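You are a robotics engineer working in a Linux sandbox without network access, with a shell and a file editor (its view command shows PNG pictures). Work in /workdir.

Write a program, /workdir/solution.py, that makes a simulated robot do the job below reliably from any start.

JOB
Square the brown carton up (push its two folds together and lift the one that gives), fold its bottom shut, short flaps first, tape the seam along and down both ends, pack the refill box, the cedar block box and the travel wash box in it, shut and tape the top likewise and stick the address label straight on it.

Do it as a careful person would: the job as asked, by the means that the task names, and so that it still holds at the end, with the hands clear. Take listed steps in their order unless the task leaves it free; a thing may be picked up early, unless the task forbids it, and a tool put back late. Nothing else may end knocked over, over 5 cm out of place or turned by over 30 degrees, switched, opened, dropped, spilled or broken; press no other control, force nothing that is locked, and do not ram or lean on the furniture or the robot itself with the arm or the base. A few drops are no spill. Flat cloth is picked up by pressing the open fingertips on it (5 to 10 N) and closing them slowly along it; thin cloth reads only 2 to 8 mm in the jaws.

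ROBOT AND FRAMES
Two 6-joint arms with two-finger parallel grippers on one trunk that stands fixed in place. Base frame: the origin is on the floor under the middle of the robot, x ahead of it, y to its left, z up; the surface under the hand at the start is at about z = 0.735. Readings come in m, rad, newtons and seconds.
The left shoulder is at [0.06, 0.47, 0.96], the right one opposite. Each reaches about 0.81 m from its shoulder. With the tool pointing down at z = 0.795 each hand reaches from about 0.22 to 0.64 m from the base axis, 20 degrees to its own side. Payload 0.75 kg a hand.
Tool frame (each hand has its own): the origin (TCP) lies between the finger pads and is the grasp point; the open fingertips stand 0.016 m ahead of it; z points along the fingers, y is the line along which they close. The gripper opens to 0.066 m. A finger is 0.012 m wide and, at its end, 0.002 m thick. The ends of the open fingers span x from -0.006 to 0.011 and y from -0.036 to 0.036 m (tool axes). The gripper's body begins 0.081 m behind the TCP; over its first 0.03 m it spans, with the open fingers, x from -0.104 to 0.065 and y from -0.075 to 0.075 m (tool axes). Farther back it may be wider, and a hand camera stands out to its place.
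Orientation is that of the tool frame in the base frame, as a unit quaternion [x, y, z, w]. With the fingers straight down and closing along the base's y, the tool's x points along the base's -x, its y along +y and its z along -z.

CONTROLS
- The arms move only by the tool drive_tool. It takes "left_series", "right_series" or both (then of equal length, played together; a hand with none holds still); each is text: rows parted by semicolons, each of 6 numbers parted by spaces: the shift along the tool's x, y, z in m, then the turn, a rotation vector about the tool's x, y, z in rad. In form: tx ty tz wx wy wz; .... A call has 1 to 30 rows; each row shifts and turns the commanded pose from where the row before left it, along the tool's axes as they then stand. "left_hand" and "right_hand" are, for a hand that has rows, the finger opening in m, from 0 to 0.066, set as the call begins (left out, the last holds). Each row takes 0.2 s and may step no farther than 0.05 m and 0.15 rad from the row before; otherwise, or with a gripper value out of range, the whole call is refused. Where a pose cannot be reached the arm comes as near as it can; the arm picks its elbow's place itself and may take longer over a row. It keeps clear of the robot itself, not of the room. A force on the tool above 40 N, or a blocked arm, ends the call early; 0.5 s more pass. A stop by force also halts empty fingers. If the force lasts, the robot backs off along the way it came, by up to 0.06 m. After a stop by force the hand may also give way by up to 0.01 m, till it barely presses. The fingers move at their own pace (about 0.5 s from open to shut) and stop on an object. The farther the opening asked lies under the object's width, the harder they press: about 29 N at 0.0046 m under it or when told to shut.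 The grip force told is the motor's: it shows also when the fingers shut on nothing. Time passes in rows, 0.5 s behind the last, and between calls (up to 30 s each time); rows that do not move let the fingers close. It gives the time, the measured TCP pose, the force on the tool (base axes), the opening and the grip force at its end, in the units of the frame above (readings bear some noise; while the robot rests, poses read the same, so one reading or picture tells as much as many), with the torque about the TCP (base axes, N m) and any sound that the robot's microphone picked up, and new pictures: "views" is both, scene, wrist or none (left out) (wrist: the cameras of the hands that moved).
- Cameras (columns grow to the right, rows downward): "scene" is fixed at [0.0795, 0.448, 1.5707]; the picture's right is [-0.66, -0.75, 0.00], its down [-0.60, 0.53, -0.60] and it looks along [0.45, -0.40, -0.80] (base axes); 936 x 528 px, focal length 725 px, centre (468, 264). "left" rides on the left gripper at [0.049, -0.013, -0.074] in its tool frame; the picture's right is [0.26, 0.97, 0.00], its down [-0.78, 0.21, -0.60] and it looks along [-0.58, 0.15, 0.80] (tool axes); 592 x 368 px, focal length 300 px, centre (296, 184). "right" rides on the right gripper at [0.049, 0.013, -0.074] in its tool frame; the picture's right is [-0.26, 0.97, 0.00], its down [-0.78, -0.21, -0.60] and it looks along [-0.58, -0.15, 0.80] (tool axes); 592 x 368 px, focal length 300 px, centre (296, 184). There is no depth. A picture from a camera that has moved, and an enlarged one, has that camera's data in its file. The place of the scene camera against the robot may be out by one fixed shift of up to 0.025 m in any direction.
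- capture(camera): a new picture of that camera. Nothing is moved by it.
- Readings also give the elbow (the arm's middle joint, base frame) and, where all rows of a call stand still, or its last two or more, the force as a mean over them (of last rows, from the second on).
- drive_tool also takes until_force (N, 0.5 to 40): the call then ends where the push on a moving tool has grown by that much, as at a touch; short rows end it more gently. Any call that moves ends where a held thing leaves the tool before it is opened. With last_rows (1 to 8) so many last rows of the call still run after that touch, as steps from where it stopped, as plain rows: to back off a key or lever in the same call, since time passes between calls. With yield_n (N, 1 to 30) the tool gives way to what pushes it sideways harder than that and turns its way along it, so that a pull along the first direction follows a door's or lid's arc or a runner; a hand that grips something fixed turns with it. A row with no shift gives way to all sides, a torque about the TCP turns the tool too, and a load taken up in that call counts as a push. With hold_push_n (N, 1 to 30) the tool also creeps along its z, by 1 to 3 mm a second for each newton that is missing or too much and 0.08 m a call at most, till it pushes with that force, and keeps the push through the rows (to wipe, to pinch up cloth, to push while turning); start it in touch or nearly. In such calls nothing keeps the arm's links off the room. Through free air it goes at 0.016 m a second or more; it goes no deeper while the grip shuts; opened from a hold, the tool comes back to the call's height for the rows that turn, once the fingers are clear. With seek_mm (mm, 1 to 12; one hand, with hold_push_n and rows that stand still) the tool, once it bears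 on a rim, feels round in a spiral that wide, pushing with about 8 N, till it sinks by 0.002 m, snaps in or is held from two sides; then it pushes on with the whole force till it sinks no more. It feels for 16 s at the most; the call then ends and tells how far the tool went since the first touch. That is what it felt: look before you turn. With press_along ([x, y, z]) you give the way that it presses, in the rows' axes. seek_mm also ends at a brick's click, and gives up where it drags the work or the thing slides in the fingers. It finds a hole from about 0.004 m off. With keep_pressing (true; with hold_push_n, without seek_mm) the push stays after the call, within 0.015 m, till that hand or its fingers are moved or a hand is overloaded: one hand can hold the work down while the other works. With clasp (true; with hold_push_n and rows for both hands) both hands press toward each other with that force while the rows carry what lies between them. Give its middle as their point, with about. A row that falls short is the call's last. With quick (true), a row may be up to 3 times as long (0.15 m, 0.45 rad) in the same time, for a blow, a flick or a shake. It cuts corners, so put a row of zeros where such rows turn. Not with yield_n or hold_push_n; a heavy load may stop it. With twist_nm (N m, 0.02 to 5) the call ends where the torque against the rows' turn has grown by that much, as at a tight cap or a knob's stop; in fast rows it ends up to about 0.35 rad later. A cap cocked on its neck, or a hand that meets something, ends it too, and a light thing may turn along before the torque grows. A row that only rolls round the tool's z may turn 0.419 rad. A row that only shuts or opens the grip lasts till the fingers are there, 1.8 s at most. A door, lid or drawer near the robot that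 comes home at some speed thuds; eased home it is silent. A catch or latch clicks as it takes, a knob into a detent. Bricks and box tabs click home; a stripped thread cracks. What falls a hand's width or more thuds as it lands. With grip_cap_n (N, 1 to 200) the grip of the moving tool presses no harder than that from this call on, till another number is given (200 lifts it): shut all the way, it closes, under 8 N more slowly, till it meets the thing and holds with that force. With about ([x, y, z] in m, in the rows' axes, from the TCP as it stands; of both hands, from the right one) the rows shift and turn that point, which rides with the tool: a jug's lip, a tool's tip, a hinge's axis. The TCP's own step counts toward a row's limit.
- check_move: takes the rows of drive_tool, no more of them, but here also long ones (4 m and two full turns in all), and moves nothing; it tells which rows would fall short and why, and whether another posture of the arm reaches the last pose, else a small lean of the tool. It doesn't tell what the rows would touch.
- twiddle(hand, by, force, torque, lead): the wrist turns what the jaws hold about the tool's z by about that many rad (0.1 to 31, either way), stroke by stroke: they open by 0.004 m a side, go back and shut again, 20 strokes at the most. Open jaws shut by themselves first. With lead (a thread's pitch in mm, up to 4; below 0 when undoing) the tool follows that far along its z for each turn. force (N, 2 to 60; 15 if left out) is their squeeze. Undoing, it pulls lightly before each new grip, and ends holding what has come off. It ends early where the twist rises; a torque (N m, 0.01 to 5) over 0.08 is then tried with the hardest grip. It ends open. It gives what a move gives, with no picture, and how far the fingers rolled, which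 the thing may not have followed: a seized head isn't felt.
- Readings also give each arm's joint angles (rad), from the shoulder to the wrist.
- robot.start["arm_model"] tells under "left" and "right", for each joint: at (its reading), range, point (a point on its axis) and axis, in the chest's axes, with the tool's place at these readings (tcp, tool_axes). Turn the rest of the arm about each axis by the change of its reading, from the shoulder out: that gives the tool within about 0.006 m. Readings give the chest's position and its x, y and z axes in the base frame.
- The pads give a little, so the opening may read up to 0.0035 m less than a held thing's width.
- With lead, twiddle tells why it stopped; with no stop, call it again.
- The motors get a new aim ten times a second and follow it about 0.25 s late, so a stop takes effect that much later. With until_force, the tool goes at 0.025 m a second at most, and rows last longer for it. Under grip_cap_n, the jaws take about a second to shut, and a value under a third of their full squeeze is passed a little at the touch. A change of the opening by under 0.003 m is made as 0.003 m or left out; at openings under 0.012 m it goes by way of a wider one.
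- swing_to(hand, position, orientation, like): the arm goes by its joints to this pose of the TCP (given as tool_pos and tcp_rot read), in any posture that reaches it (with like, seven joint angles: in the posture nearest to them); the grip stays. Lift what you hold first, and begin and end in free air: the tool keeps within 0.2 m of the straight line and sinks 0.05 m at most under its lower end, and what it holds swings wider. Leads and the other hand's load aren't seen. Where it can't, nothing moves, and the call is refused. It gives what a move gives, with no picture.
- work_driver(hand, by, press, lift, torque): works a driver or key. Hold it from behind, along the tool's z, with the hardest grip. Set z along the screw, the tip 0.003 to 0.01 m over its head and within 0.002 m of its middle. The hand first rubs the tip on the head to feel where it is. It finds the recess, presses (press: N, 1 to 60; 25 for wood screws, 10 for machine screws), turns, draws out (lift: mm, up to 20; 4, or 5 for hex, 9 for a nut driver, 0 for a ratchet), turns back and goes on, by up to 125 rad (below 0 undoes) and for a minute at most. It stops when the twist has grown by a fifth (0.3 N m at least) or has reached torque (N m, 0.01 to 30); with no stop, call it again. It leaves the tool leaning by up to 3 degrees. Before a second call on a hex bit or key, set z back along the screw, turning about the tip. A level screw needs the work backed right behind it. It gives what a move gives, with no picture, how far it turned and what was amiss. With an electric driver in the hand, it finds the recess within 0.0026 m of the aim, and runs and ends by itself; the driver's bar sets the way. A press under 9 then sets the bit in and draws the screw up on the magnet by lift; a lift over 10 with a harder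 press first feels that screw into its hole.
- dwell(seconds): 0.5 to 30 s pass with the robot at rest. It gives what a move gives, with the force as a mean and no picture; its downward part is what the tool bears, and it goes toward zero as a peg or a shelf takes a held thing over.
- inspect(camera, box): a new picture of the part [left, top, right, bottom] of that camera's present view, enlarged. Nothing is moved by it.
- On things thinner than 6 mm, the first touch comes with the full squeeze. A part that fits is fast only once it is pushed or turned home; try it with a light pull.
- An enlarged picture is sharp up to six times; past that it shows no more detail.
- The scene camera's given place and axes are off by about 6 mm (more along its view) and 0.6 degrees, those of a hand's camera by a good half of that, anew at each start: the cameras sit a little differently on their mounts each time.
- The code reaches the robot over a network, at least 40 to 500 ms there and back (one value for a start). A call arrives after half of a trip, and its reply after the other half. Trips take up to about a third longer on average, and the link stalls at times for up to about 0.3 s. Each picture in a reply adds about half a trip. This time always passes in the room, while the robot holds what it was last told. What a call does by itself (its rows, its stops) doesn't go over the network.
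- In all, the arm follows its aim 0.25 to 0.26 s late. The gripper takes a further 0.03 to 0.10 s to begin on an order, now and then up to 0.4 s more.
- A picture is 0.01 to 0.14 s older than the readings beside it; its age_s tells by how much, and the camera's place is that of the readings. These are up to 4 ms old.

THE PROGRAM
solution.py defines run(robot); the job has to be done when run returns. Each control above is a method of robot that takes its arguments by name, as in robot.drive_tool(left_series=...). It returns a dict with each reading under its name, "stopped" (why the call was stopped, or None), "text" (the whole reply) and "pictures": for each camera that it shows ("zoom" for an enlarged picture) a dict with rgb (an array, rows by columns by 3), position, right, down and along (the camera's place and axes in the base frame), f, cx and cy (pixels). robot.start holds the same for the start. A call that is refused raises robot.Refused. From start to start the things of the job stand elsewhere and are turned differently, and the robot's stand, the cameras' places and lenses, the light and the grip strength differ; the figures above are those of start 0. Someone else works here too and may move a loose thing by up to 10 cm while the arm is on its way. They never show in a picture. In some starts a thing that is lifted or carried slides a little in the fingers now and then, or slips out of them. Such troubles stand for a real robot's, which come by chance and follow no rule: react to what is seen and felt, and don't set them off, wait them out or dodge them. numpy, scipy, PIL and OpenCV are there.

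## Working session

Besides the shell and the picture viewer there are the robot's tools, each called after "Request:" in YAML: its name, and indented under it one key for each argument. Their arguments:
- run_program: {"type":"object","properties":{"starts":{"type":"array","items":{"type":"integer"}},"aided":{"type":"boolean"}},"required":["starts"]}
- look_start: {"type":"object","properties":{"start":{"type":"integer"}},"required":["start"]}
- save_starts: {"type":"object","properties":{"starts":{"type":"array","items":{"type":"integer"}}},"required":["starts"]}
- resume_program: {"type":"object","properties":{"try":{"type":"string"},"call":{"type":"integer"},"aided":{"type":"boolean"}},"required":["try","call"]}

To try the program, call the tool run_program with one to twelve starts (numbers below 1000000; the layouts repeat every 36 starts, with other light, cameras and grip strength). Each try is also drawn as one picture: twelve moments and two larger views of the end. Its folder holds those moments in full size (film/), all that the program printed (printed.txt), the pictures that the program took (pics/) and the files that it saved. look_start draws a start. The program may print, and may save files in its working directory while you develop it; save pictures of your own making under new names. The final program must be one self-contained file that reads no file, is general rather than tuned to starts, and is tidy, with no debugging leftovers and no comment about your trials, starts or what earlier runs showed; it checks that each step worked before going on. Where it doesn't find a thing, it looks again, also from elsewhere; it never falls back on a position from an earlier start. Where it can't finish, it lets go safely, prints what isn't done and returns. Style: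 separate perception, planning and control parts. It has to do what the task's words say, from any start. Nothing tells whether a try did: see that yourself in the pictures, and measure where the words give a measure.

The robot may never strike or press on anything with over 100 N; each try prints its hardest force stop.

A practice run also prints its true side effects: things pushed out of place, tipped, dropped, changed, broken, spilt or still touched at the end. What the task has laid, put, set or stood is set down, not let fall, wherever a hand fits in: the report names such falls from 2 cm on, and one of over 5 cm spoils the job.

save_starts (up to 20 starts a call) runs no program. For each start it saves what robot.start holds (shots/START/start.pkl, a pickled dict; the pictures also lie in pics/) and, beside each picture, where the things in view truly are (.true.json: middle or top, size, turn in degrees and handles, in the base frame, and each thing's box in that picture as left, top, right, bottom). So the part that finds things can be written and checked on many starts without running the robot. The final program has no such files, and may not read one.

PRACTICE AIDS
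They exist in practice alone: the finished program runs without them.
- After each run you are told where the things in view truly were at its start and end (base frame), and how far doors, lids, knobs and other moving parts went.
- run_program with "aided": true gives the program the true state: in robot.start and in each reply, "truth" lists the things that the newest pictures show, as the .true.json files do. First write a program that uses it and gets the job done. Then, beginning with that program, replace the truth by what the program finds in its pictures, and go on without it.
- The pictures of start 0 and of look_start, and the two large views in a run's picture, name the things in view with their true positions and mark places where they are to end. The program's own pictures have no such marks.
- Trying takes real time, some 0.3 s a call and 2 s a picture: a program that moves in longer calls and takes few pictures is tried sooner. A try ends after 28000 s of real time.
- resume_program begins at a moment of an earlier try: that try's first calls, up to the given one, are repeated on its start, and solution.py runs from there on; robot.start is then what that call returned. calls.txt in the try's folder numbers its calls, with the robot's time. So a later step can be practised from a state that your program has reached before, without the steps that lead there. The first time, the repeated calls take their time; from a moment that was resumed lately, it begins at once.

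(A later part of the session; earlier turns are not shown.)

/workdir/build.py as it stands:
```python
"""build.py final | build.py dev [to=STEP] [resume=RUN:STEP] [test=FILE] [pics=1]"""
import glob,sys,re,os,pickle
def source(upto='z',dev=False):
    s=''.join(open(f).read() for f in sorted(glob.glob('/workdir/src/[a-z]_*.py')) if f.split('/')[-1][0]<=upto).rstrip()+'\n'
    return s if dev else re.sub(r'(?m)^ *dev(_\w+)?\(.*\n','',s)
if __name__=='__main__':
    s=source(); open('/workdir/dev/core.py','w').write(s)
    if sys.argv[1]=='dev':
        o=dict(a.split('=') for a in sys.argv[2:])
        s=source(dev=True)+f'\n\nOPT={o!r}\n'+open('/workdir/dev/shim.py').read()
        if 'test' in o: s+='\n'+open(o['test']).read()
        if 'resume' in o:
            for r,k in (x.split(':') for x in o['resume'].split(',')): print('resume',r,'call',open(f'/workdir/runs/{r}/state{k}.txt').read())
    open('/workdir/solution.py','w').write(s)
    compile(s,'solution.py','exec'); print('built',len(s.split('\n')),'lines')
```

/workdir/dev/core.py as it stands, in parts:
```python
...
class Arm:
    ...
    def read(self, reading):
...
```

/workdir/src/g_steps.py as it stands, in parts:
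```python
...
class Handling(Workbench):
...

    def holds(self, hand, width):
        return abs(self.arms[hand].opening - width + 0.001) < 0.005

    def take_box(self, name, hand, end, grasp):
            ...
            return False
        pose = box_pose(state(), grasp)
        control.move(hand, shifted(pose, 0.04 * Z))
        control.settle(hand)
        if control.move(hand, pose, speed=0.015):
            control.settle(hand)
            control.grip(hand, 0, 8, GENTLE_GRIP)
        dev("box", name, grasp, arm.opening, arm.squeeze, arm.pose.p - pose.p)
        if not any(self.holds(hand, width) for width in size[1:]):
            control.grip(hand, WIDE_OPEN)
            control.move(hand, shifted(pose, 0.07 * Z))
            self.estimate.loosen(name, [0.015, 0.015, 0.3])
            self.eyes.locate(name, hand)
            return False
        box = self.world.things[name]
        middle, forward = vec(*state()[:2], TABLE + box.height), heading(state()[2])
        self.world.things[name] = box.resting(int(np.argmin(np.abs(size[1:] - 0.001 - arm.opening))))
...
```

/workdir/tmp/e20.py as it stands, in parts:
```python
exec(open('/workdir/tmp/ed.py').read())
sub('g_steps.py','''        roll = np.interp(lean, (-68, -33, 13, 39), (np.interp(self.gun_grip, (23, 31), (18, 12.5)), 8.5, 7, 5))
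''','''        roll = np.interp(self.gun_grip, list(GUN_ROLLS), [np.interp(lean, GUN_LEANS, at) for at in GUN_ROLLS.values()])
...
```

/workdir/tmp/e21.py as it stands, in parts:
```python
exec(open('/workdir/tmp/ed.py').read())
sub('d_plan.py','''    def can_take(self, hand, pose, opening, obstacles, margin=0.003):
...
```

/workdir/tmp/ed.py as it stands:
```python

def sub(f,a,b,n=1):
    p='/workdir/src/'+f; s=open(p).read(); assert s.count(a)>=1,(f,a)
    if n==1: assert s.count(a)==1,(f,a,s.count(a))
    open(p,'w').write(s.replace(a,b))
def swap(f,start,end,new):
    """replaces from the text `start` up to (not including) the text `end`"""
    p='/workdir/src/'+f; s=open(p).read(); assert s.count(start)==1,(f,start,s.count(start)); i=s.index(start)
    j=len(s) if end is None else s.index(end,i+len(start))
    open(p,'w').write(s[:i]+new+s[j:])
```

Request:
resume_program:
  try: "120_start602"
  call: 120
  aided: true

```text
start 602: the program ran to its end; ended at 999 s after 343 calls; force stops 0; side effects: none; picture: runs/122_start602/film.png
truly, at the start (base frame, m): brown carton middle [0.435, 0.12, 0.737], turned -90.0 degrees; brown carton inside top [0.375, 0.12, 0.813], turned -90.0 degrees; cedar block box middle [0.652, 0.31, 0.75], turned 152.0 degrees; travel wash box middle [0.649, 0.154, 0.752], turned -96.0 degrees; address label middle [0.565, -0.275, 0.81], turned -90.0 degrees; brown carton back bottom flap middle [0.331, -0.03, 0.746], turned to 0.0 degrees (shut 90.0, open 0.0); brown carton right bottom flap middle [0.335, -0.065, 0.739], turned to -0.0 degrees (shut 90.0, open 0.0); brown carton back wall middle [0.435, -0.03, 0.746], turned to 178.0 degrees (shut 90.0, open 0.0); brown carton right wall middle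 [0.435, -0.065, 0.739], turned to 2.0 degrees (shut 90.0, open 0.0); brown carton front bottom flap middle [0.331, 0.12, 0.737], turned to 0.0 degrees (shut 90.0, open 0.0); brown carton left wall middle [0.435, 0.155, 0.743], turned to 2.0 degrees (shut 90.0, open 0.0); brown carton back top flap middle [0.539, -0.03, 0.746], turned to 0.0 degrees (shut 90.0, open 0.0); brown carton right top flap middle [0.535, -0.065, 0.739], turned to -0.0 degrees (shut 90.0, open 0.0); brown carton left top flap middle [0.535, 0.155, 0.743], turned to 0.0 degrees (shut 90.0, open 0.0); brown carton left bottom flap middle [0.335, 0.155, 0.743], turned to 0.0 degrees (shut 90.0, open 0.0); brown carton front top flap middle [0.539, 0.12, 0.737], turned to 0.0 degrees (shut 90.0, open 0.0)
truly, at the end (base frame, m): refill box middle [0.344, 0.383, 0.755], turned -164.0 degrees; brown carton inside top [0.375, 0.12, 0.813], turned -90.0 degrees; cedar block box middle [0.652, 0.31, 0.75], turned 152.0 degrees; travel wash box middle [0.707, 0.052, 0.752], turned -62.0 degrees; address label middle [0.565, -0.275, 0.81], turned -90.0 degrees; red tape gun middle [0.368, -0.318, 0.764], turned -65.0 degrees
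truly, parts that move: brown carton back bottom flap turns from 90 (shut) to 0 (open) degrees: 0 at the start, 0 to 0 on the way, 0 at the end; brown carton right bottom flap turns from 90 (shut) to 0 (open) degrees: -0 at the start, -0 to -0 on the way, -0 at the end; brown carton back wall turns from 90 (shut) to 0 (open) degrees: 178 at the start, 178 to 178 on the way, 178 at the end; brown carton right wall turns from 90 (shut) to 0 (open) degrees: 2 at the start, 2 to 2 on the way, 2 at the end; brown carton front bottom flap turns from 90 (shut) to 0 (open) degrees: 0 at the start, 0 to 0 on the way, 0 at the end; brown carton left wall turns from 90 (shut) to 0 (open) degrees: 2 at the start, 2 to 2 on the way, 2 at the end; brown carton back top flap turns from 90 (shut) to 0 (open) degrees: 0 at the start, 0 to 0 on the way, 0 at the end; brown carton right top flap turns from 90 (shut) to 0 (open) degrees: -0 at the start, -0 to -0 on the way, -0 at the end
Setback: the travel wash box could not be moved to a better place.
TROUBLE step 1 call 203 the travel wash box could not be moved to a better place
Setback: the travel wash box could not be moved to a better place.
TROUBLE step 1 call 267 the travel wash box could not be moved to a better place
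Setback: the travel wash box could not be moved to a better place.
TROUBLE step 1 call 331 the travel wash box could not be moved to a better place
Setback: the travel wash box could not be moved to a better place.
TROUBLE step 1 call 395 the travel wash box could not be moved to a better place
Setback: the travel wash box could not be moved to a better place.
TROUBLE step 1 call 459 the travel wash box could not be moved to a better place
FAILED 1 make room for the carton the travel wash box could not be moved to a better place
```

```bash
cd /workdir && cat runs/122_start602/printed.txt | head; grep -v "^$" runs/122_start602/log.txt 2>/dev/null | head -80; ls runs/122_start602 | head -20
```

```text
Setback: the travel wash box could not be moved to a better place.
TROUBLE step 1 call 203 the travel wash box could not be moved to a better place
Setback: the travel wash box could not be moved to a better place.
TROUBLE step 1 call 267 the travel wash box could not be moved to a better place
Setback: the travel wash box could not be moved to a better place.
TROUBLE step 1 call 331 the travel wash box could not be moved to a better place
Setback: the travel wash box could not be moved to a better place.
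TROUBLE step 1 call 395 the travel wash box could not be moved to a better place
Setback: the travel wash box could not be moved to a better place.
TROUBLE step 1 call 459 the travel wash box could not be moved to a better place
120 restore 0 True [377.0 -315.5 -1.12] [378.8 -313.4 -1.13] 
123   see l tra 0.91(8 6 -0)
129 box travel wash box 50 -20 28.0 0.0 18 48.5 10.7 [1.6 -0.7 1.8] 
134   see l tra 1.00(7 9 1)
137   see l tra 0.89(8 8 0)
141 box travel wash box 50 -15 28.0 0.0 18 49.8 11.5 [1.2 -1.3 0.2] 
147   see l tra 0.98(7 10 0)
150   see l tra 0.85(8 8 0)
156 box travel wash box 55 -10 28.0 0.0 18 48.3 11.3 [-0.8 1.2 0.9] 
161   see l tra 0.97(6 10 0)
165   see l tra 0.80(7 7 0)
171   see l tra 1.00(7 7 0)
177   see l tra 1.00(6 7 0)
183   see l tra 0.83(7 8 0)
189   see l tra* 0.68(7 7 0)
195   see l tra* 0.63(7 7 0)
201   see l tra* 0.67(8 6 0)
TROUBLE 203 step 1 the travel wash box could not be moved to a better place ['<lambda>', 'make_room']
207   after  []
207 restore 0 True [377.0 -315.6 -1.12] [378.8 -313.4 -1.13] 
211   see l tra 0.86(7 7 1)
217   see l tra 0.72(7 7 0)
223   see l tra 1.00(8 6 1)
229   see l tra* 0.62(7 8 0)
235   see l tra 0.76(8 6 0)
241   see l tra 0.98(9 7 -1)
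247   see l tra 1.00(5 9 -0)
253   see l tra 0.98(8 7 1)
259   see l tra* 0.74(7 7 0)
265   see l tra* 0.61(8 8 0)
TROUBLE 267 step 1 the travel wash box could not be moved to a better place ['<lambda>', 'make_room']
271   after  []
271 restore 0 True [376.9 -315.5 -1.12] [378.8 -313.4 -1.13] 
275   see l tra 0.77(7 7 0)
281   see l tra* 0.66(7 7 0)
287   see l tra 1.00(7 7 1)
293   see l tra 0.97(6 8 0)
299   see l tra* 0.70(7 8 0)
305   see l tra* 0.69(7 8 0)
311   see l tra 0.99(5 7 -0)
317   see l tra 0.79(7 7 0)
323   see l tra* 0.58(7 8 0)
329   see l tra* 0.71(7 7 1)
TROUBLE 331 step 1 the travel wash box could not be moved to a better place ['<lambda>', 'make_room']
335   after C[0.435, 0.12, 0.737] y-90 t0 []
335 restore 0 True [376.9 -315.5 -1.12] [378.8 -313.4 -1.13] 
339   see l tra 1.00(8 8 1)
345   see l tra 0.76(7 7 0)
351   see l tra 0.78(6 7 0)
357   see l tra* 0.71(6 7 0)
363   see l tra 0.92(6 7 0)
369   see l tra* 0.65(7 7 0)
375   see l tra 0.83(8 6 1)
381   see l tra 0.93(6 7 0)
387   see l tra 0.85(8 6 0)
393   see l tra* 0.59(7 8 0)
TROUBLE 395 step 1 the travel wash box could not be moved to a better place ['<lambda>', 'make_room']
399   after  []
399 restore 0 True [376.9 -315.5 -1.12] [378.8 -313.4 -1.13] 
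403   see l tra 0.94(6 7 0)
409   see l tra* 0.67(6 7 0)
415   see l tra* 0.67(6 7 0)
421   see l tra 1.00(5 7 0)
427   see l tra 1.00(5 8 0)
433   see l tra* 0.60(7 7 0)
439   see l tra 1.00(5 9 -0)
445   see l tra 0.91(6 7 1)
451   see l tra* 0.59(7 8 0)
457   see l tra 1.00(7 6 0)
TROUBLE 459 step 1 the travel wash box could not be moved to a better place ['<lambda>', 'make_room']
463   after  []
FAILED 1 make room for the carton the travel wash box could not be moved to a better place
calls.txt
film
film.png
fits
log.txt
motion.pkl
pics
printed.txt
solution.py
stateT207.pkl
stateT207.txt
stateT271.pkl
stateT271.txt
stateT335.pkl
stateT335.txt
stateT399.pkl
stateT399.txt
stateT463.pkl
stateT463.txt
```

```bash
cd /workdir && cat > tmp/e22.py <<'EOF'
exec(open('/workdir/tmp/ed.py').read())
sub('g_steps.py','''    def holds(self, hand, width):
        return abs(self.arms[hand].opening - width + 0.001) < 0.005
''','''    def holds(self, hand, width, skew=0):
        """Whether the jaws stand as on a thing of this width; askew they stay farther apart."""
        return -0.006 < self.arms[hand].opening - width < 0.004 + 0.00025 * abs(skew)
''')
sub('g_steps.py','''self.holds(hand, width) for width in size[1:]''','''self.holds(hand, width, grasp.skew) for width in size[1:]''')
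EOF
python3 tmp/e22.py && grep -n "self.holds(" src/*.py && python3 build.py dev resume=120_start602:T120 to=1
```

```text
src/g_steps.py:139:        if not any(self.holds(hand, width, grasp.skew) for width in size[1:]):
src/g_steps.py:198:            if self.holds("right", GUN_HANDLE):
src/g_steps.py:590:            if self.holds("left", CARD):
src/z_job.py:112:        if not self.holds("right", GUN_HANDLE):
resume 120_start602 call 120
built 3290 lines
```

Request:
resume_program:
  try: "120_start602"
  call: 120
  aided: true

```text
start 602: the program ran to its end; ended at 270 s after 17 calls; force stops 0; side effects: none; picture: runs/123_start602/film.png
truly, at the start (base frame, m): brown carton middle [0.435, 0.12, 0.737], turned -90.0 degrees; brown carton inside top [0.375, 0.12, 0.813], turned -90.0 degrees; cedar block box middle [0.652, 0.31, 0.75], turned 152.0 degrees; travel wash box middle [0.649, 0.154, 0.752], turned -96.0 degrees; address label middle [0.565, -0.275, 0.81], turned -90.0 degrees; brown carton back bottom flap middle [0.331, -0.03, 0.746], turned to 0.0 degrees (shut 90.0, open 0.0); brown carton right bottom flap middle [0.335, -0.065, 0.739], turned to -0.0 degrees (shut 90.0, open 0.0); brown carton back wall middle [0.435, -0.03, 0.746], turned to 178.0 degrees (shut 90.0, open 0.0); brown carton right wall middle [0.435, -0.065, 0.739], turned to 2.0 degrees (shut 90.0, open 0.0); brown carton front bottom flap middle [0.331, 0.12, 0.737], turned to 0.0 degrees (shut 90.0, open 0.0); brown carton left wall middle [0.435, 0.155, 0.743], turned to 2.0 degrees (shut 90.0, open 0.0); brown carton back top flap middle [0.539, -0.03, 0.746], turned to 0.0 degrees (shut 90.0, open 0.0); brown carton right top flap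 middle [0.535, -0.065, 0.739], turned to -0.0 degrees (shut 90.0, open 0.0); brown carton left top flap middle [0.535, 0.155, 0.743], turned to 0.0 degrees (shut 90.0, open 0.0); brown carton left bottom flap middle [0.335, 0.155, 0.743], turned to 0.0 degrees (shut 90.0, open 0.0); brown carton front top flap middle [0.539, 0.12, 0.737], turned to 0.0 degrees (shut 90.0, open 0.0)
truly, at the end (base frame, m): brown carton middle [0.435, 0.12, 0.737], turned -90.0 degrees; refill box middle [0.344, 0.383, 0.755], turned -164.0 degrees; brown carton inside top [0.375, 0.12, 0.813], turned -90.0 degrees; cedar block box middle [0.639, 0.336, 0.75], turned 150.0 degrees; travel wash box middle [0.561, 0.326, 0.752], turned -71.0 degrees; address label middle [0.565, -0.275, 0.81], turned -90.0 degrees; brown carton left top flap middle [0.535, 0.155, 0.743], turned to 0.0 degrees (shut 90.0, open 0.0); brown carton left wall middle [0.435, 0.155, 0.743], turned to 2.0 degrees (shut 90.0, open 0.0); brown carton front top flap middle [0.539, 0.12, 0.737], turned to 0.0 degrees (shut 90.0, open 0.0); brown carton left bottom flap middle [0.335, 0.155, 0.743], turned to 0.0 degrees (shut 90.0, open 0.0); brown carton front bottom flap middle [0.331, 0.12, 0.737], turned to 0.0 degrees (shut 90.0, open 0.0); red tape gun middle [0.368, -0.318, 0.764], turned -65.0 degrees; brown carton back top flap middle [0.539, -0.03, 0.746], turned to 0.0 degrees (shut 90.0, open 0.0)
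truly, parts that move: brown carton back bottom flap turns from 90 (shut) to 0 (open) degrees: 0 at the start, 0 to 0 on the way, 0 at the end; brown carton right bottom flap turns from 90 (shut) to 0 (open) degrees: -0 at the start, -0 to -0 on the way, -0 at the end; brown carton back wall turns from 90 (shut) to 0 (open) degrees: 178 at the start, 178 to 178 on the way, 178 at the end; brown carton right wall turns from 90 (shut) to 0 (open) degrees: 2 at the start, 2 to 2 on the way, 2 at the end; brown carton front bottom flap turns from 90 (shut) to 0 (open) degrees: 0 at the start, 0 to 0 on the way, 0 at the end; brown carton left wall turns from 90 (shut) to 0 (open) degrees: 2 at the start, 2 to 2 on the way, 2 at the end; brown carton back top flap turns from 90 (shut) to 0 (open) degrees: 0 at the start, 0 to 0 on the way, 0 at the end; brown carton right top flap turns from 90 (shut) to 0 (open) degrees: -0 at the start, -0 to -0 on the way, -0 at the end
ALL DONE
```

```bash
cd /workdir
python3 build.py final && python3 tmp/unused.py; awk 'length>120' solution.py; rm -rf bak/src_o; cp -r src bak/src_o; cp solution.py bak/final_124.py; grep -n "dev" solution.py | head; sed -n 420,760p src/g_steps.py
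```

```text
built 3079 lines
unused ['__getitem__', '_']
undefined []
 local shape {'state'}
 local sunk {'state'}
 local at_rest {'state'}
535:    """Fits a thing's outline to a picture. The unknowns are in standard deviations of the estimate."""
        short = {hold: self.control.shortfall("right", here.clasp("right", hold, height, 0, 0.024)) for hold in holds}
        self.clasp = next(hold for hold in holds if short[hold] < min(short.values()) + 0.008)
        dev("hold", self.clasp, list(short.values()))
        self.move_clasp(here, here, [(0, height, 0, 0.018)], 0)
        self.control.settle(*HANDS)
        self.move_clasp(here, here, [(0, height, 0, 0)], 0, speed=0.008)
        self.move_clasp(here, here, [(0, height, 0, 0)], 12, hold=4)
        dev("clasp", [here.local(arm.tips) for arm in self.arms.values()], truth=True)
        return here

    def release_clasp(self, here, there, height, turned):
        self.move_clasp(here, there, [(1, height + 0.002, turned, 0.005)], 0, hold=2)
        self.move_clasp(here, there, [(1, height + 0.044, turned, 0.018), (1, 0.3, turned, 0.03)], 0)
        self.estimate.set("carton", np.r_[there.state, self.estimate["carton"][3:]],
                          np.r_[0.012, 0.012, 0.07, self.estimate.spread("carton")[3:]])
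        self.park("right")

    def turn_over(self):
        """Clasps the carton between the hands and rolls it upright."""
        if self.world.carton.stance == "upright":
            self.eyes.locate("carton", "left")
            return
        self.centre_carton()
        low = 0.12
        high = 2 * LONG_HINGE + FLAP + CARD - low
        here, there = self.clasp_carton(low, MIDDLE_CLASPS), Site(WORK_SPOT["upright"], "upright")
        self.move_clasp(here, there, [(0, 0.2, 0, 0)], 12, speed=0.02)
        for angles in np.linspace(0, 183, 19)[1:].reshape(3, 6):
            self.move_clasp(here, there, [(angle / 183, 0.2, angle, 0) for angle in angles], 12)
            dev("turn", np.linalg.norm(self.arms["left"].tips - self.arms["right"].tips), truth=True)
        self.move_clasp(here, there, [(1, high + 0.02, 183, 0)], 12, speed=0.02)
        self.move_clasp(here, there, [(1, high - 0.014, 183, 0)], 6, speed=0.008)
        dev("down", truth=True)
        self.expect_carton("upright", there.state, 90, [0] * 4, 0.012)
        self.release_clasp(here, there, high - 0.014, 183)
        self.eyes.locate("carton", "left")

    def work_spot(self):
        return Site(WORK_SPOT[self.world.carton.stance], self.world.carton.stance)

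    def off_spot(self):
        return np.linalg.norm(vec(1, 1, 0.15) * (self.work_spot().state - self.site().state))

    def site_on_spot(self):
        if self.off_spot() > 0.025:
            raise Failed("the carton is no longer on the work spot")
        return self.site()

    def centre_carton(self):
        """Brings the standing carton back to the work spot, if it has got away from there."""
        for _ in range(4):
            if self.off_spot() < 0.012:
                return
            there = self.work_spot()
            dev("centre", there.state - self.site().state)
            if self.flap_angle(1) < 15:
                self.draw_by_flap(there)
            else:
                self.carry_between_hands(there)
            self.estimate.set("carton", np.r_[there.state, self.estimate["carton"][3:]],
                              np.r_[0.01, 0.01, 0.08, 0.04, self.estimate.spread("carton")[4:]])
            self.eyes.locate("carton", "left")
        raise Failed("the carton could not be brought back to the work spot")

    def draw_by_flap(self, there):
        """Slides the carton by its upright back flap."""
        control, arm = self.control, self.arms["left"]

        def pinch(site):
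            shear = self.estimate["carton"][3]
            return site.flap_pinch(site.at(HALF_WIDTH * np.cos(shear), HALF_WIDTH + CARD / 2, site.long_hinge), 90, 15)

        self.approach("left", "carton", lambda: backed_off(pinch(self.site()), 0.07), grip=0.05)
        here = self.site()
        control.move("left", pinch(here), speed=0.02)
        control.grip("left", 0)
        path = [shifted(pinch(here.toward(there, share)), 0.003 * Z) for share in (0, 0.5, 1)]
        control.move("left", path + [pinch(there)], speed=0.008, turning=0.05)
        control.settle("left")
        control.grip("left", 0.04)
        control.move("left", backed_off(arm.aim, 0.08))

    def carry_between_hands(self, there):
        height = there.top - 0.025
        here = self.clasp_carton(height, ALL_CLASPS)
        stops = [(share, height + lift, 0, 0) for share, lift in ((0, 0.006), (1, 0.006), (1, 0))]
        self.move_clasp(here, there, stops, 8, speed=0.008)
        self.release_clasp(here, there, height, 0)


class Folding(Turning):
    """Shuts the four flaps that are uppermost."""

    def fold_short_flaps(self):
        for _ in range(3):
            self.centre_carton()
            self.push_short_flaps()
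            if self.crease_short_flaps():
                return
        raise Failed("the short flaps do not stay shut")

    def push_short_flaps(self):
        """Folds both short flaps in at once, so that the carton is not pushed away."""
        control, opening = self.control, 0.04

        def pad(hand, angle, radius, gap, tilt):
            return self.site().short_flap_pad(hand, angle, radius, gap, tilt, opening)

        def folding(hand, angle):
            radius, tilt = np.interp(angle, [70, 110], [0.052, 0.043]), np.interp(angle, [10, 100], [0, 48])
            return pad(hand, angle, radius, 0.002, tilt)

        for hand in HANDS:
            self.approach(hand, "carton", lambda: pad(hand, 0, 0.12, 0.015, 0), grip=opening)
        site = self.site_on_spot()
        control.move_both({hand: pad(hand, 0, 0.052, 0.015, 0) for hand in HANDS}, speed=0.02)
        control.settle(*HANDS)
        for angles in ((0, 10, 20), (30, 40, 50), (60, 70, 80, 90), (100, 110), (122,)):
            force = np.interp(angles[-1], [0, 60], [2, 5])
            control.move_both({hand: [folding(hand, angle) for angle in angles] for hand in HANDS}, speed=0.01,
                              force={hand: force * swing(-MIRROR[hand] * site.along, -Z, angles[-1]) for hand in HANDS})
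            dev("short", angles[-1], [arm.pose.p - arm.aim.p for arm in self.arms.values()], truth=angles[-1] in (50, 122))
        way_out = [(angle, 0.045, 0.008, 48) for angle in (100, 80, 60)] + [(0, 0.09, 0.02, 30)]
        control.move_both({hand: [pad(hand, *stop) for stop in way_out] for hand in HANDS},
                          speed=0.015, force={hand: NO_FORCE for hand in HANDS})
        self.expect_flaps((0, 0), 60)

    def crease_short_flaps(self):
        """Squeezes each short flap against its wall, after which it stays level; tells whether both were felt."""
        control = self.control
        control.move_both({hand: self.site().astride_end(hand, 0, 0.1) for hand in HANDS},
                          grip={hand: WIDE_OPEN for hand in HANDS}, hold=1)
        for hand in HANDS:
            self.eyes.glance(hand, "carton")
        site = self.site()
        control.move_both({hand: site.astride_end(hand, 0.007, 0.05) for hand in HANDS})
        control.settle(*HANDS)
        control.move_both({hand: site.astride_end(hand, 0.007, -0.035) for hand in HANDS}, speed=0.012)
        dev("astride", [arm.pose.p - arm.aim.p for arm in self.arms.values()], truth=True)
        for rows in (5, 8):
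            control.stay(HANDS, rows, grip={hand: 0.016 for hand in HANDS})
        dev("squeeze", [(arm.opening, arm.squeeze) for arm in self.arms.values()], truth=True)
        squeezed = all(arm.opening < 0.021 and arm.squeeze > 0.8 for arm in self.arms.values())
        control.stay(HANDS, 3, grip={hand: WIDE_OPEN for hand in HANDS})
        control.move_both({hand: site.astride_end(hand, 0.007, 0.11) for hand in HANDS}, speed=0.02)
        self.expect_flaps((0, 0), 91, 0.03)
        dev("creased", truth=True)
        self.park("right")
        self.eyes.locate("carton", "left")
        return squeezed

    def look_along_seam(self, hand, beyond):
        """A picture of the end wall on the hand's side and of the carton's top, up to `beyond` past its middle."""
        site, end = self.site(), MIRROR[hand]
        points = np.vstack([site.area((-beyond * end, 0.113 * end), (-0.07, 0.07)) + site.top * Z,
                            site.area((0.113 * end,), (-0.06, 0.06)) + (site.top - 0.06) * Z])
        return self.eyes.look(hand, points, distance=0.26, side=swing(end * site.along, Z, 45))

    def pinch_long_flap(self, side):
        """Takes a long flap by its near end."""
        control, arm = self.control, self.arms["left"]

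        def pinch():
            return self.site().end_pinch(side, self.flap_angle(side))

        for _ in range(3):
            self.approach("left", "carton", lambda: shifted(backed_off(pinch(), 0.06), 0.01 * Z), grip=0.04)
            control.move("left", [backed_off(pinch(), 0.035), pinch()], speed=0.02)
            control.grip("left", 0)
            dev("end pinch", side, self.flap_angle(side), arm.opening, arm.pose.p - arm.aim.p)
            if self.holds("left", CARD):
                return
            control.grip("left", 0.04)
            control.move("left", backed_off(arm.aim, 0.06))
            self.estimate.loosen("carton", [0.01, 0.01, 0.05, 0.05, 0.2, 0, 0.2, 0])
            self.eyes.locate("carton", "left")
        raise Failed("a long flap could not be taken")

    def crease_long_flap(self, side):
        """The left hand bends a long flap and the right one presses it flat; it then stays half shut."""
        control, left = self.control, self.arms["left"]
        dev_right(right := self.arms["right"])
        self.approach("right", "carton", lambda: self.site().long_flap_press(side, 70, 0.1), grip=0)
        self.site_on_spot()
        self.pinch_long_flap(side)
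        site = self.site()
        most = max(angle for angle in range(50, 75, 2) if angle == 50 or room(
            "left", *arm_balls("left", postures("left", site.end_pinch(side, angle))[0], 0), FURNITURE) > 0.008)
        control.move("left", [site.end_pinch(side, angle) for angle in np.linspace(self.flap_angle(side), most, 8)],
                     turning=0.08)
        control.move("right", site.long_flap_press(side, most, 0.02))
        control.settle("right")
        inward = swing(-side * site.across, -Z, most)
        control.move("right", site.long_flap_press(side, most), speed=0.01, force=4 * inward)
        dev("crease", most, left.opening, left.pose.p - left.aim.p, right.pose.p - right.aim.p, truth=True)
        control.grip("left", 0.03, 2)
        loose = shifted(left.aim, -0.01 * inward)
        control.move("left", [loose, shifted(backed_off(loose, 0.028), 0.005 * Z)], speed=0.02)
        way_out = (0.008, 0.016), (0.025, 0.03)
        control.move("left", [shifted(backed_off(left.aim, back), rise * Z) for back, rise in way_out])
        dev("let go", truth=True)
        control.move("right", site.long_flap_press(side, 90), speed=0.005, force=-11 * Z, hold=8)
        dev("flat", site.local(right.tips) - site.top * Z, truth=True)
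        control.move("right", [site.long_flap_press(side, angle, 0.003) for angle in (75, 55)],
                     speed=0.008, force=NO_FORCE)
        control.move("right", site.long_flap_press(side, 70, 0.1))
        self.expect_flaps([50 if flap == side else self.flap_angle(flap) for flap in (-1, 1)], 91, 0.12)
        dev("rest", truth=True)

    def fold_long_flaps(self):
        """Creases the long flaps until both stay half shut, from where one hand can press them down together."""
        self.centre_carton()
        for _ in range(3):
            sides = [side for side in (-1, 1) if self.flap_angle(side) < 45]
            if not sides:
                return
            for side in sides:
                self.crease_long_flap(side)
            self.eyes.locate("carton", "right")
            self.park("right")
            self.approach("left", "carton", lambda: self.site().astride_seam(-0.01, 0, 0.08, 25), grip=0.055)
        raise Failed("the long flaps do not stay half shut")

    def hold_long_flaps(self):
        """Presses both long flaps shut with the left hand; they are half shut unless tape has joined them."""
        control = self.control
        self.approach("left", "carton", lambda: self.site().astride_seam(-0.01, 0, 0.08, 25), grip=0.055)
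        site, joined = self.site_on_spot(), self.world.carton.stance in self.joined
        control.move("left", site.astride_seam(-0.01, 0, 0.05, 25))
        control.settle("left")
        control.move("left", site.astride_seam(-0.01, 0, 0.001, 25), speed=0.006, force=-20 * Z, hold=2)
        self.expect_flaps((89, 89), 91, 0.02)
        view = control.capture("left")
        self.eyes.examine(view, ["carton"], may_have_moved=False)
        dev("held", site.local(self.arms["left"].tips) - site.top * Z, site.local(self.site().centre), truth=True)
        if not (joined or self.world.seam_is_shut(view)) or np.linalg.norm(self.site().centre - site.centre) > 0.013:
            raise Failed("the long flaps did not go down together")


class Taping(Handling, Folding):
    """Runs the tape gun up the far end, along the seam and down the near end."""

    def roller_place(self, site):
        gun = compose(self.arms["right"].pose, self.gun_in_hand)
        return site.local(gun.p + gun.R @ GUN_ROLLER) - site.top * Z

    def gun_at(self, site, along, height, lean):
        """The gun is tipped aside, the more the weaker the grip, so that its push keeps it on its stop in the jaws."""
        roll = np.interp(self.gun_grip, list(GUN_ROLLS), [np.interp(lean, GUN_LEANS, at) for at in GUN_ROLLS.values()])
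        return site.roller(self.gun_in_hand, along, self.stroke.across, height, lean, roll)

    def roll_to(self, site, along, height, lean, speed=0.008, force=None):
        self.control.move("right", self.gun_at(site, along, height, lean), force=force, speed=speed, turning=0.06)
        dev("  roll", "%.0f %.0f %.0f" % (1000 * along, 1000 * height, lean), (1000 * self.roller_place(site)).round().astype(int), "P", site.local(site.centre + self.arms["right"].push).round().astype(int), "rips", self.control.sounds.count("rip"), "w", self.arms["right"].opening, "%.0f" % self.arms["right"].squeeze, gun_truth(site))

    def roll_on_wall(self, site, along, heights, lean):
        """Rolls along an end wall, harder until the tape is heard to run on from its start; gives the last aim."""
        inward, sounds = -np.sign(along), self.control.sounds
        before = max(sounds.count("rip"), 1)
        for height in heights:
            while True:
                self.roll_to(site, along, height + self.gun_give(site), lean)
                enough = self.stroke.push if sounds.count("rip") > before else 4.8
                if inward * self.arms["right"].push @ site.along > enough or abs(along) < 0.075:
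                    break
                along += 0.007 * inward
        return along

    def gun_give(self, site):
        """Against a wall the gun turns in the jaws: its roller sinks about as far as it seems to be in the wall."""
        return np.clip(HALF_LENGTH + CARD + ROLLER_RADIUS - abs(self.roller_place(site)[0]), 0, 0.025)

    def roll_on_top(self, site, along, lean):
        """Rolls along the top, aimed just under where the roller bears; gives how far it has sunk."""
        before = self.roller_place(site)[2]
        self.roll_to(site, along, np.clip(before - 0.003, -0.015, 0.025), lean, force=-7 * Z)
        return before - self.roller_place(site)[2]

    def steady_carton(self, site, across, force):
        self.control.move("left", site.side_hold(0.025, across, 0.02))
        self.control.settle("left")
        self.control.move("left", site.side_hold(0.025, across, 0.004), speed=0.01)
        self.control.stay(["left"], 3, force={"left": -force * Z})

    def lift_left_hand(self):
        self.control.stay(["left"], 2, force={"left": NO_FORCE})
        self.control.shift("left", 0.025 * Z, speed=0.015)

    def fetch_gun(self):
        """Takes the gun, lets it sag to its stop in the jaws, and shows it to the left hand's camera."""
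        control, arm, site = self.control, self.arms["right"], self.site()
        self.take_gun()
        control.shift("right", 0.04 * Z)
        control.grip("right", 0, 5, GENTLE_GRIP)
        control.grip("right", 0, 3)
        control.shift("right", 0.16 * Z - 0.04 * Y)
        self.gun_in_hand, self.gun_grip = GUN_IN_HAND, arm.squeeze
        control.travel("right", self.gun_at(site, 0.165, 0.05, 18))
        self.estimate.set("held gun", 0, HeldGun.SPREAD)
        gun, sightings = compose(arm.pose, GUN_IN_HAND), 0
        points = np.vstack([gun.p + block(vec(0.18, 0.08, 0.1), 0.07 * X) @ gun.R.T,
                            site.area((0.05,), (-0.075, 0.075)) + site.top * Z])
        for slew in (0, 40, 15, 55):
            side = swing(swing(-site.along, site.across, slew), Z, 25)
            view = self.eyes.look("left", points, distance=0.27, side=side)
            self.eyes.examine(view, ["carton"])
            sightings += self.world.find_held_gun(view, arm.pose)
            dev_seen(self.world, view, ["held gun"], ["held gun"])
            dev("held gun", sightings, self.estimate["held gun"], self.estimate.spread("held gun"))
            if sightings == 2:
                break
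        self.gun_in_hand = self.world.things["held gun"].in_hand(self.estimate["held gun"])

    def tape_far_end(self, site):
        """Starts the tape on the far wall and rolls up over the edge."""
        self.roll_to(site, 0.155, 0.045, 18)
        self.control.settle("right")
        self.roll_to(site, 0.15, -0.04, 32, speed=0.02)
        along = self.roll_on_wall(site, 0.099, (-0.045, -0.032, -0.018), 39)
        for height in np.arange(0.002, 0.06, 0.005):
            self.roll_to(site, along, height, 39)
            if height > 0.01 and self.roller_place(site)[0] < along + 0.01:
                break
        self.roll_to(site, 0.08, height, 14)

    def tape_seam(self, site):
        """Rolls along the seam until the roller drops off the near edge; gives where that is."""
        self.roll_to(site, 0.08, 0.009, 14, speed=0.005)
        for along in (0.08, 0.08, 0.07, 0.058, 0.045):
            self.roll_on_top(site, along, 13)
        self.lift_left_hand()
        self.control.move("left", site.astride_seam(-0.055, 0.01, 0.05))
        self.control.travel("left", site.side_hold(-0.04, 0.085, 0.045))
        self.steady_carton(site, 0.06, 15)
        for along, lean in ((0.02, 5), (-0.005, -5), (-0.03, -15), (-0.055, -25), (-0.075, -33)):
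            self.roll_on_top(site, along, lean)
        top = self.roller_place(site)[2]
        for along in np.arange(-0.083, -0.14, -0.008):
            self.roll_to(site, along, top - 0.003, -33)
            if self.roller_place(site)[2] < top - 0.007:
                break
```

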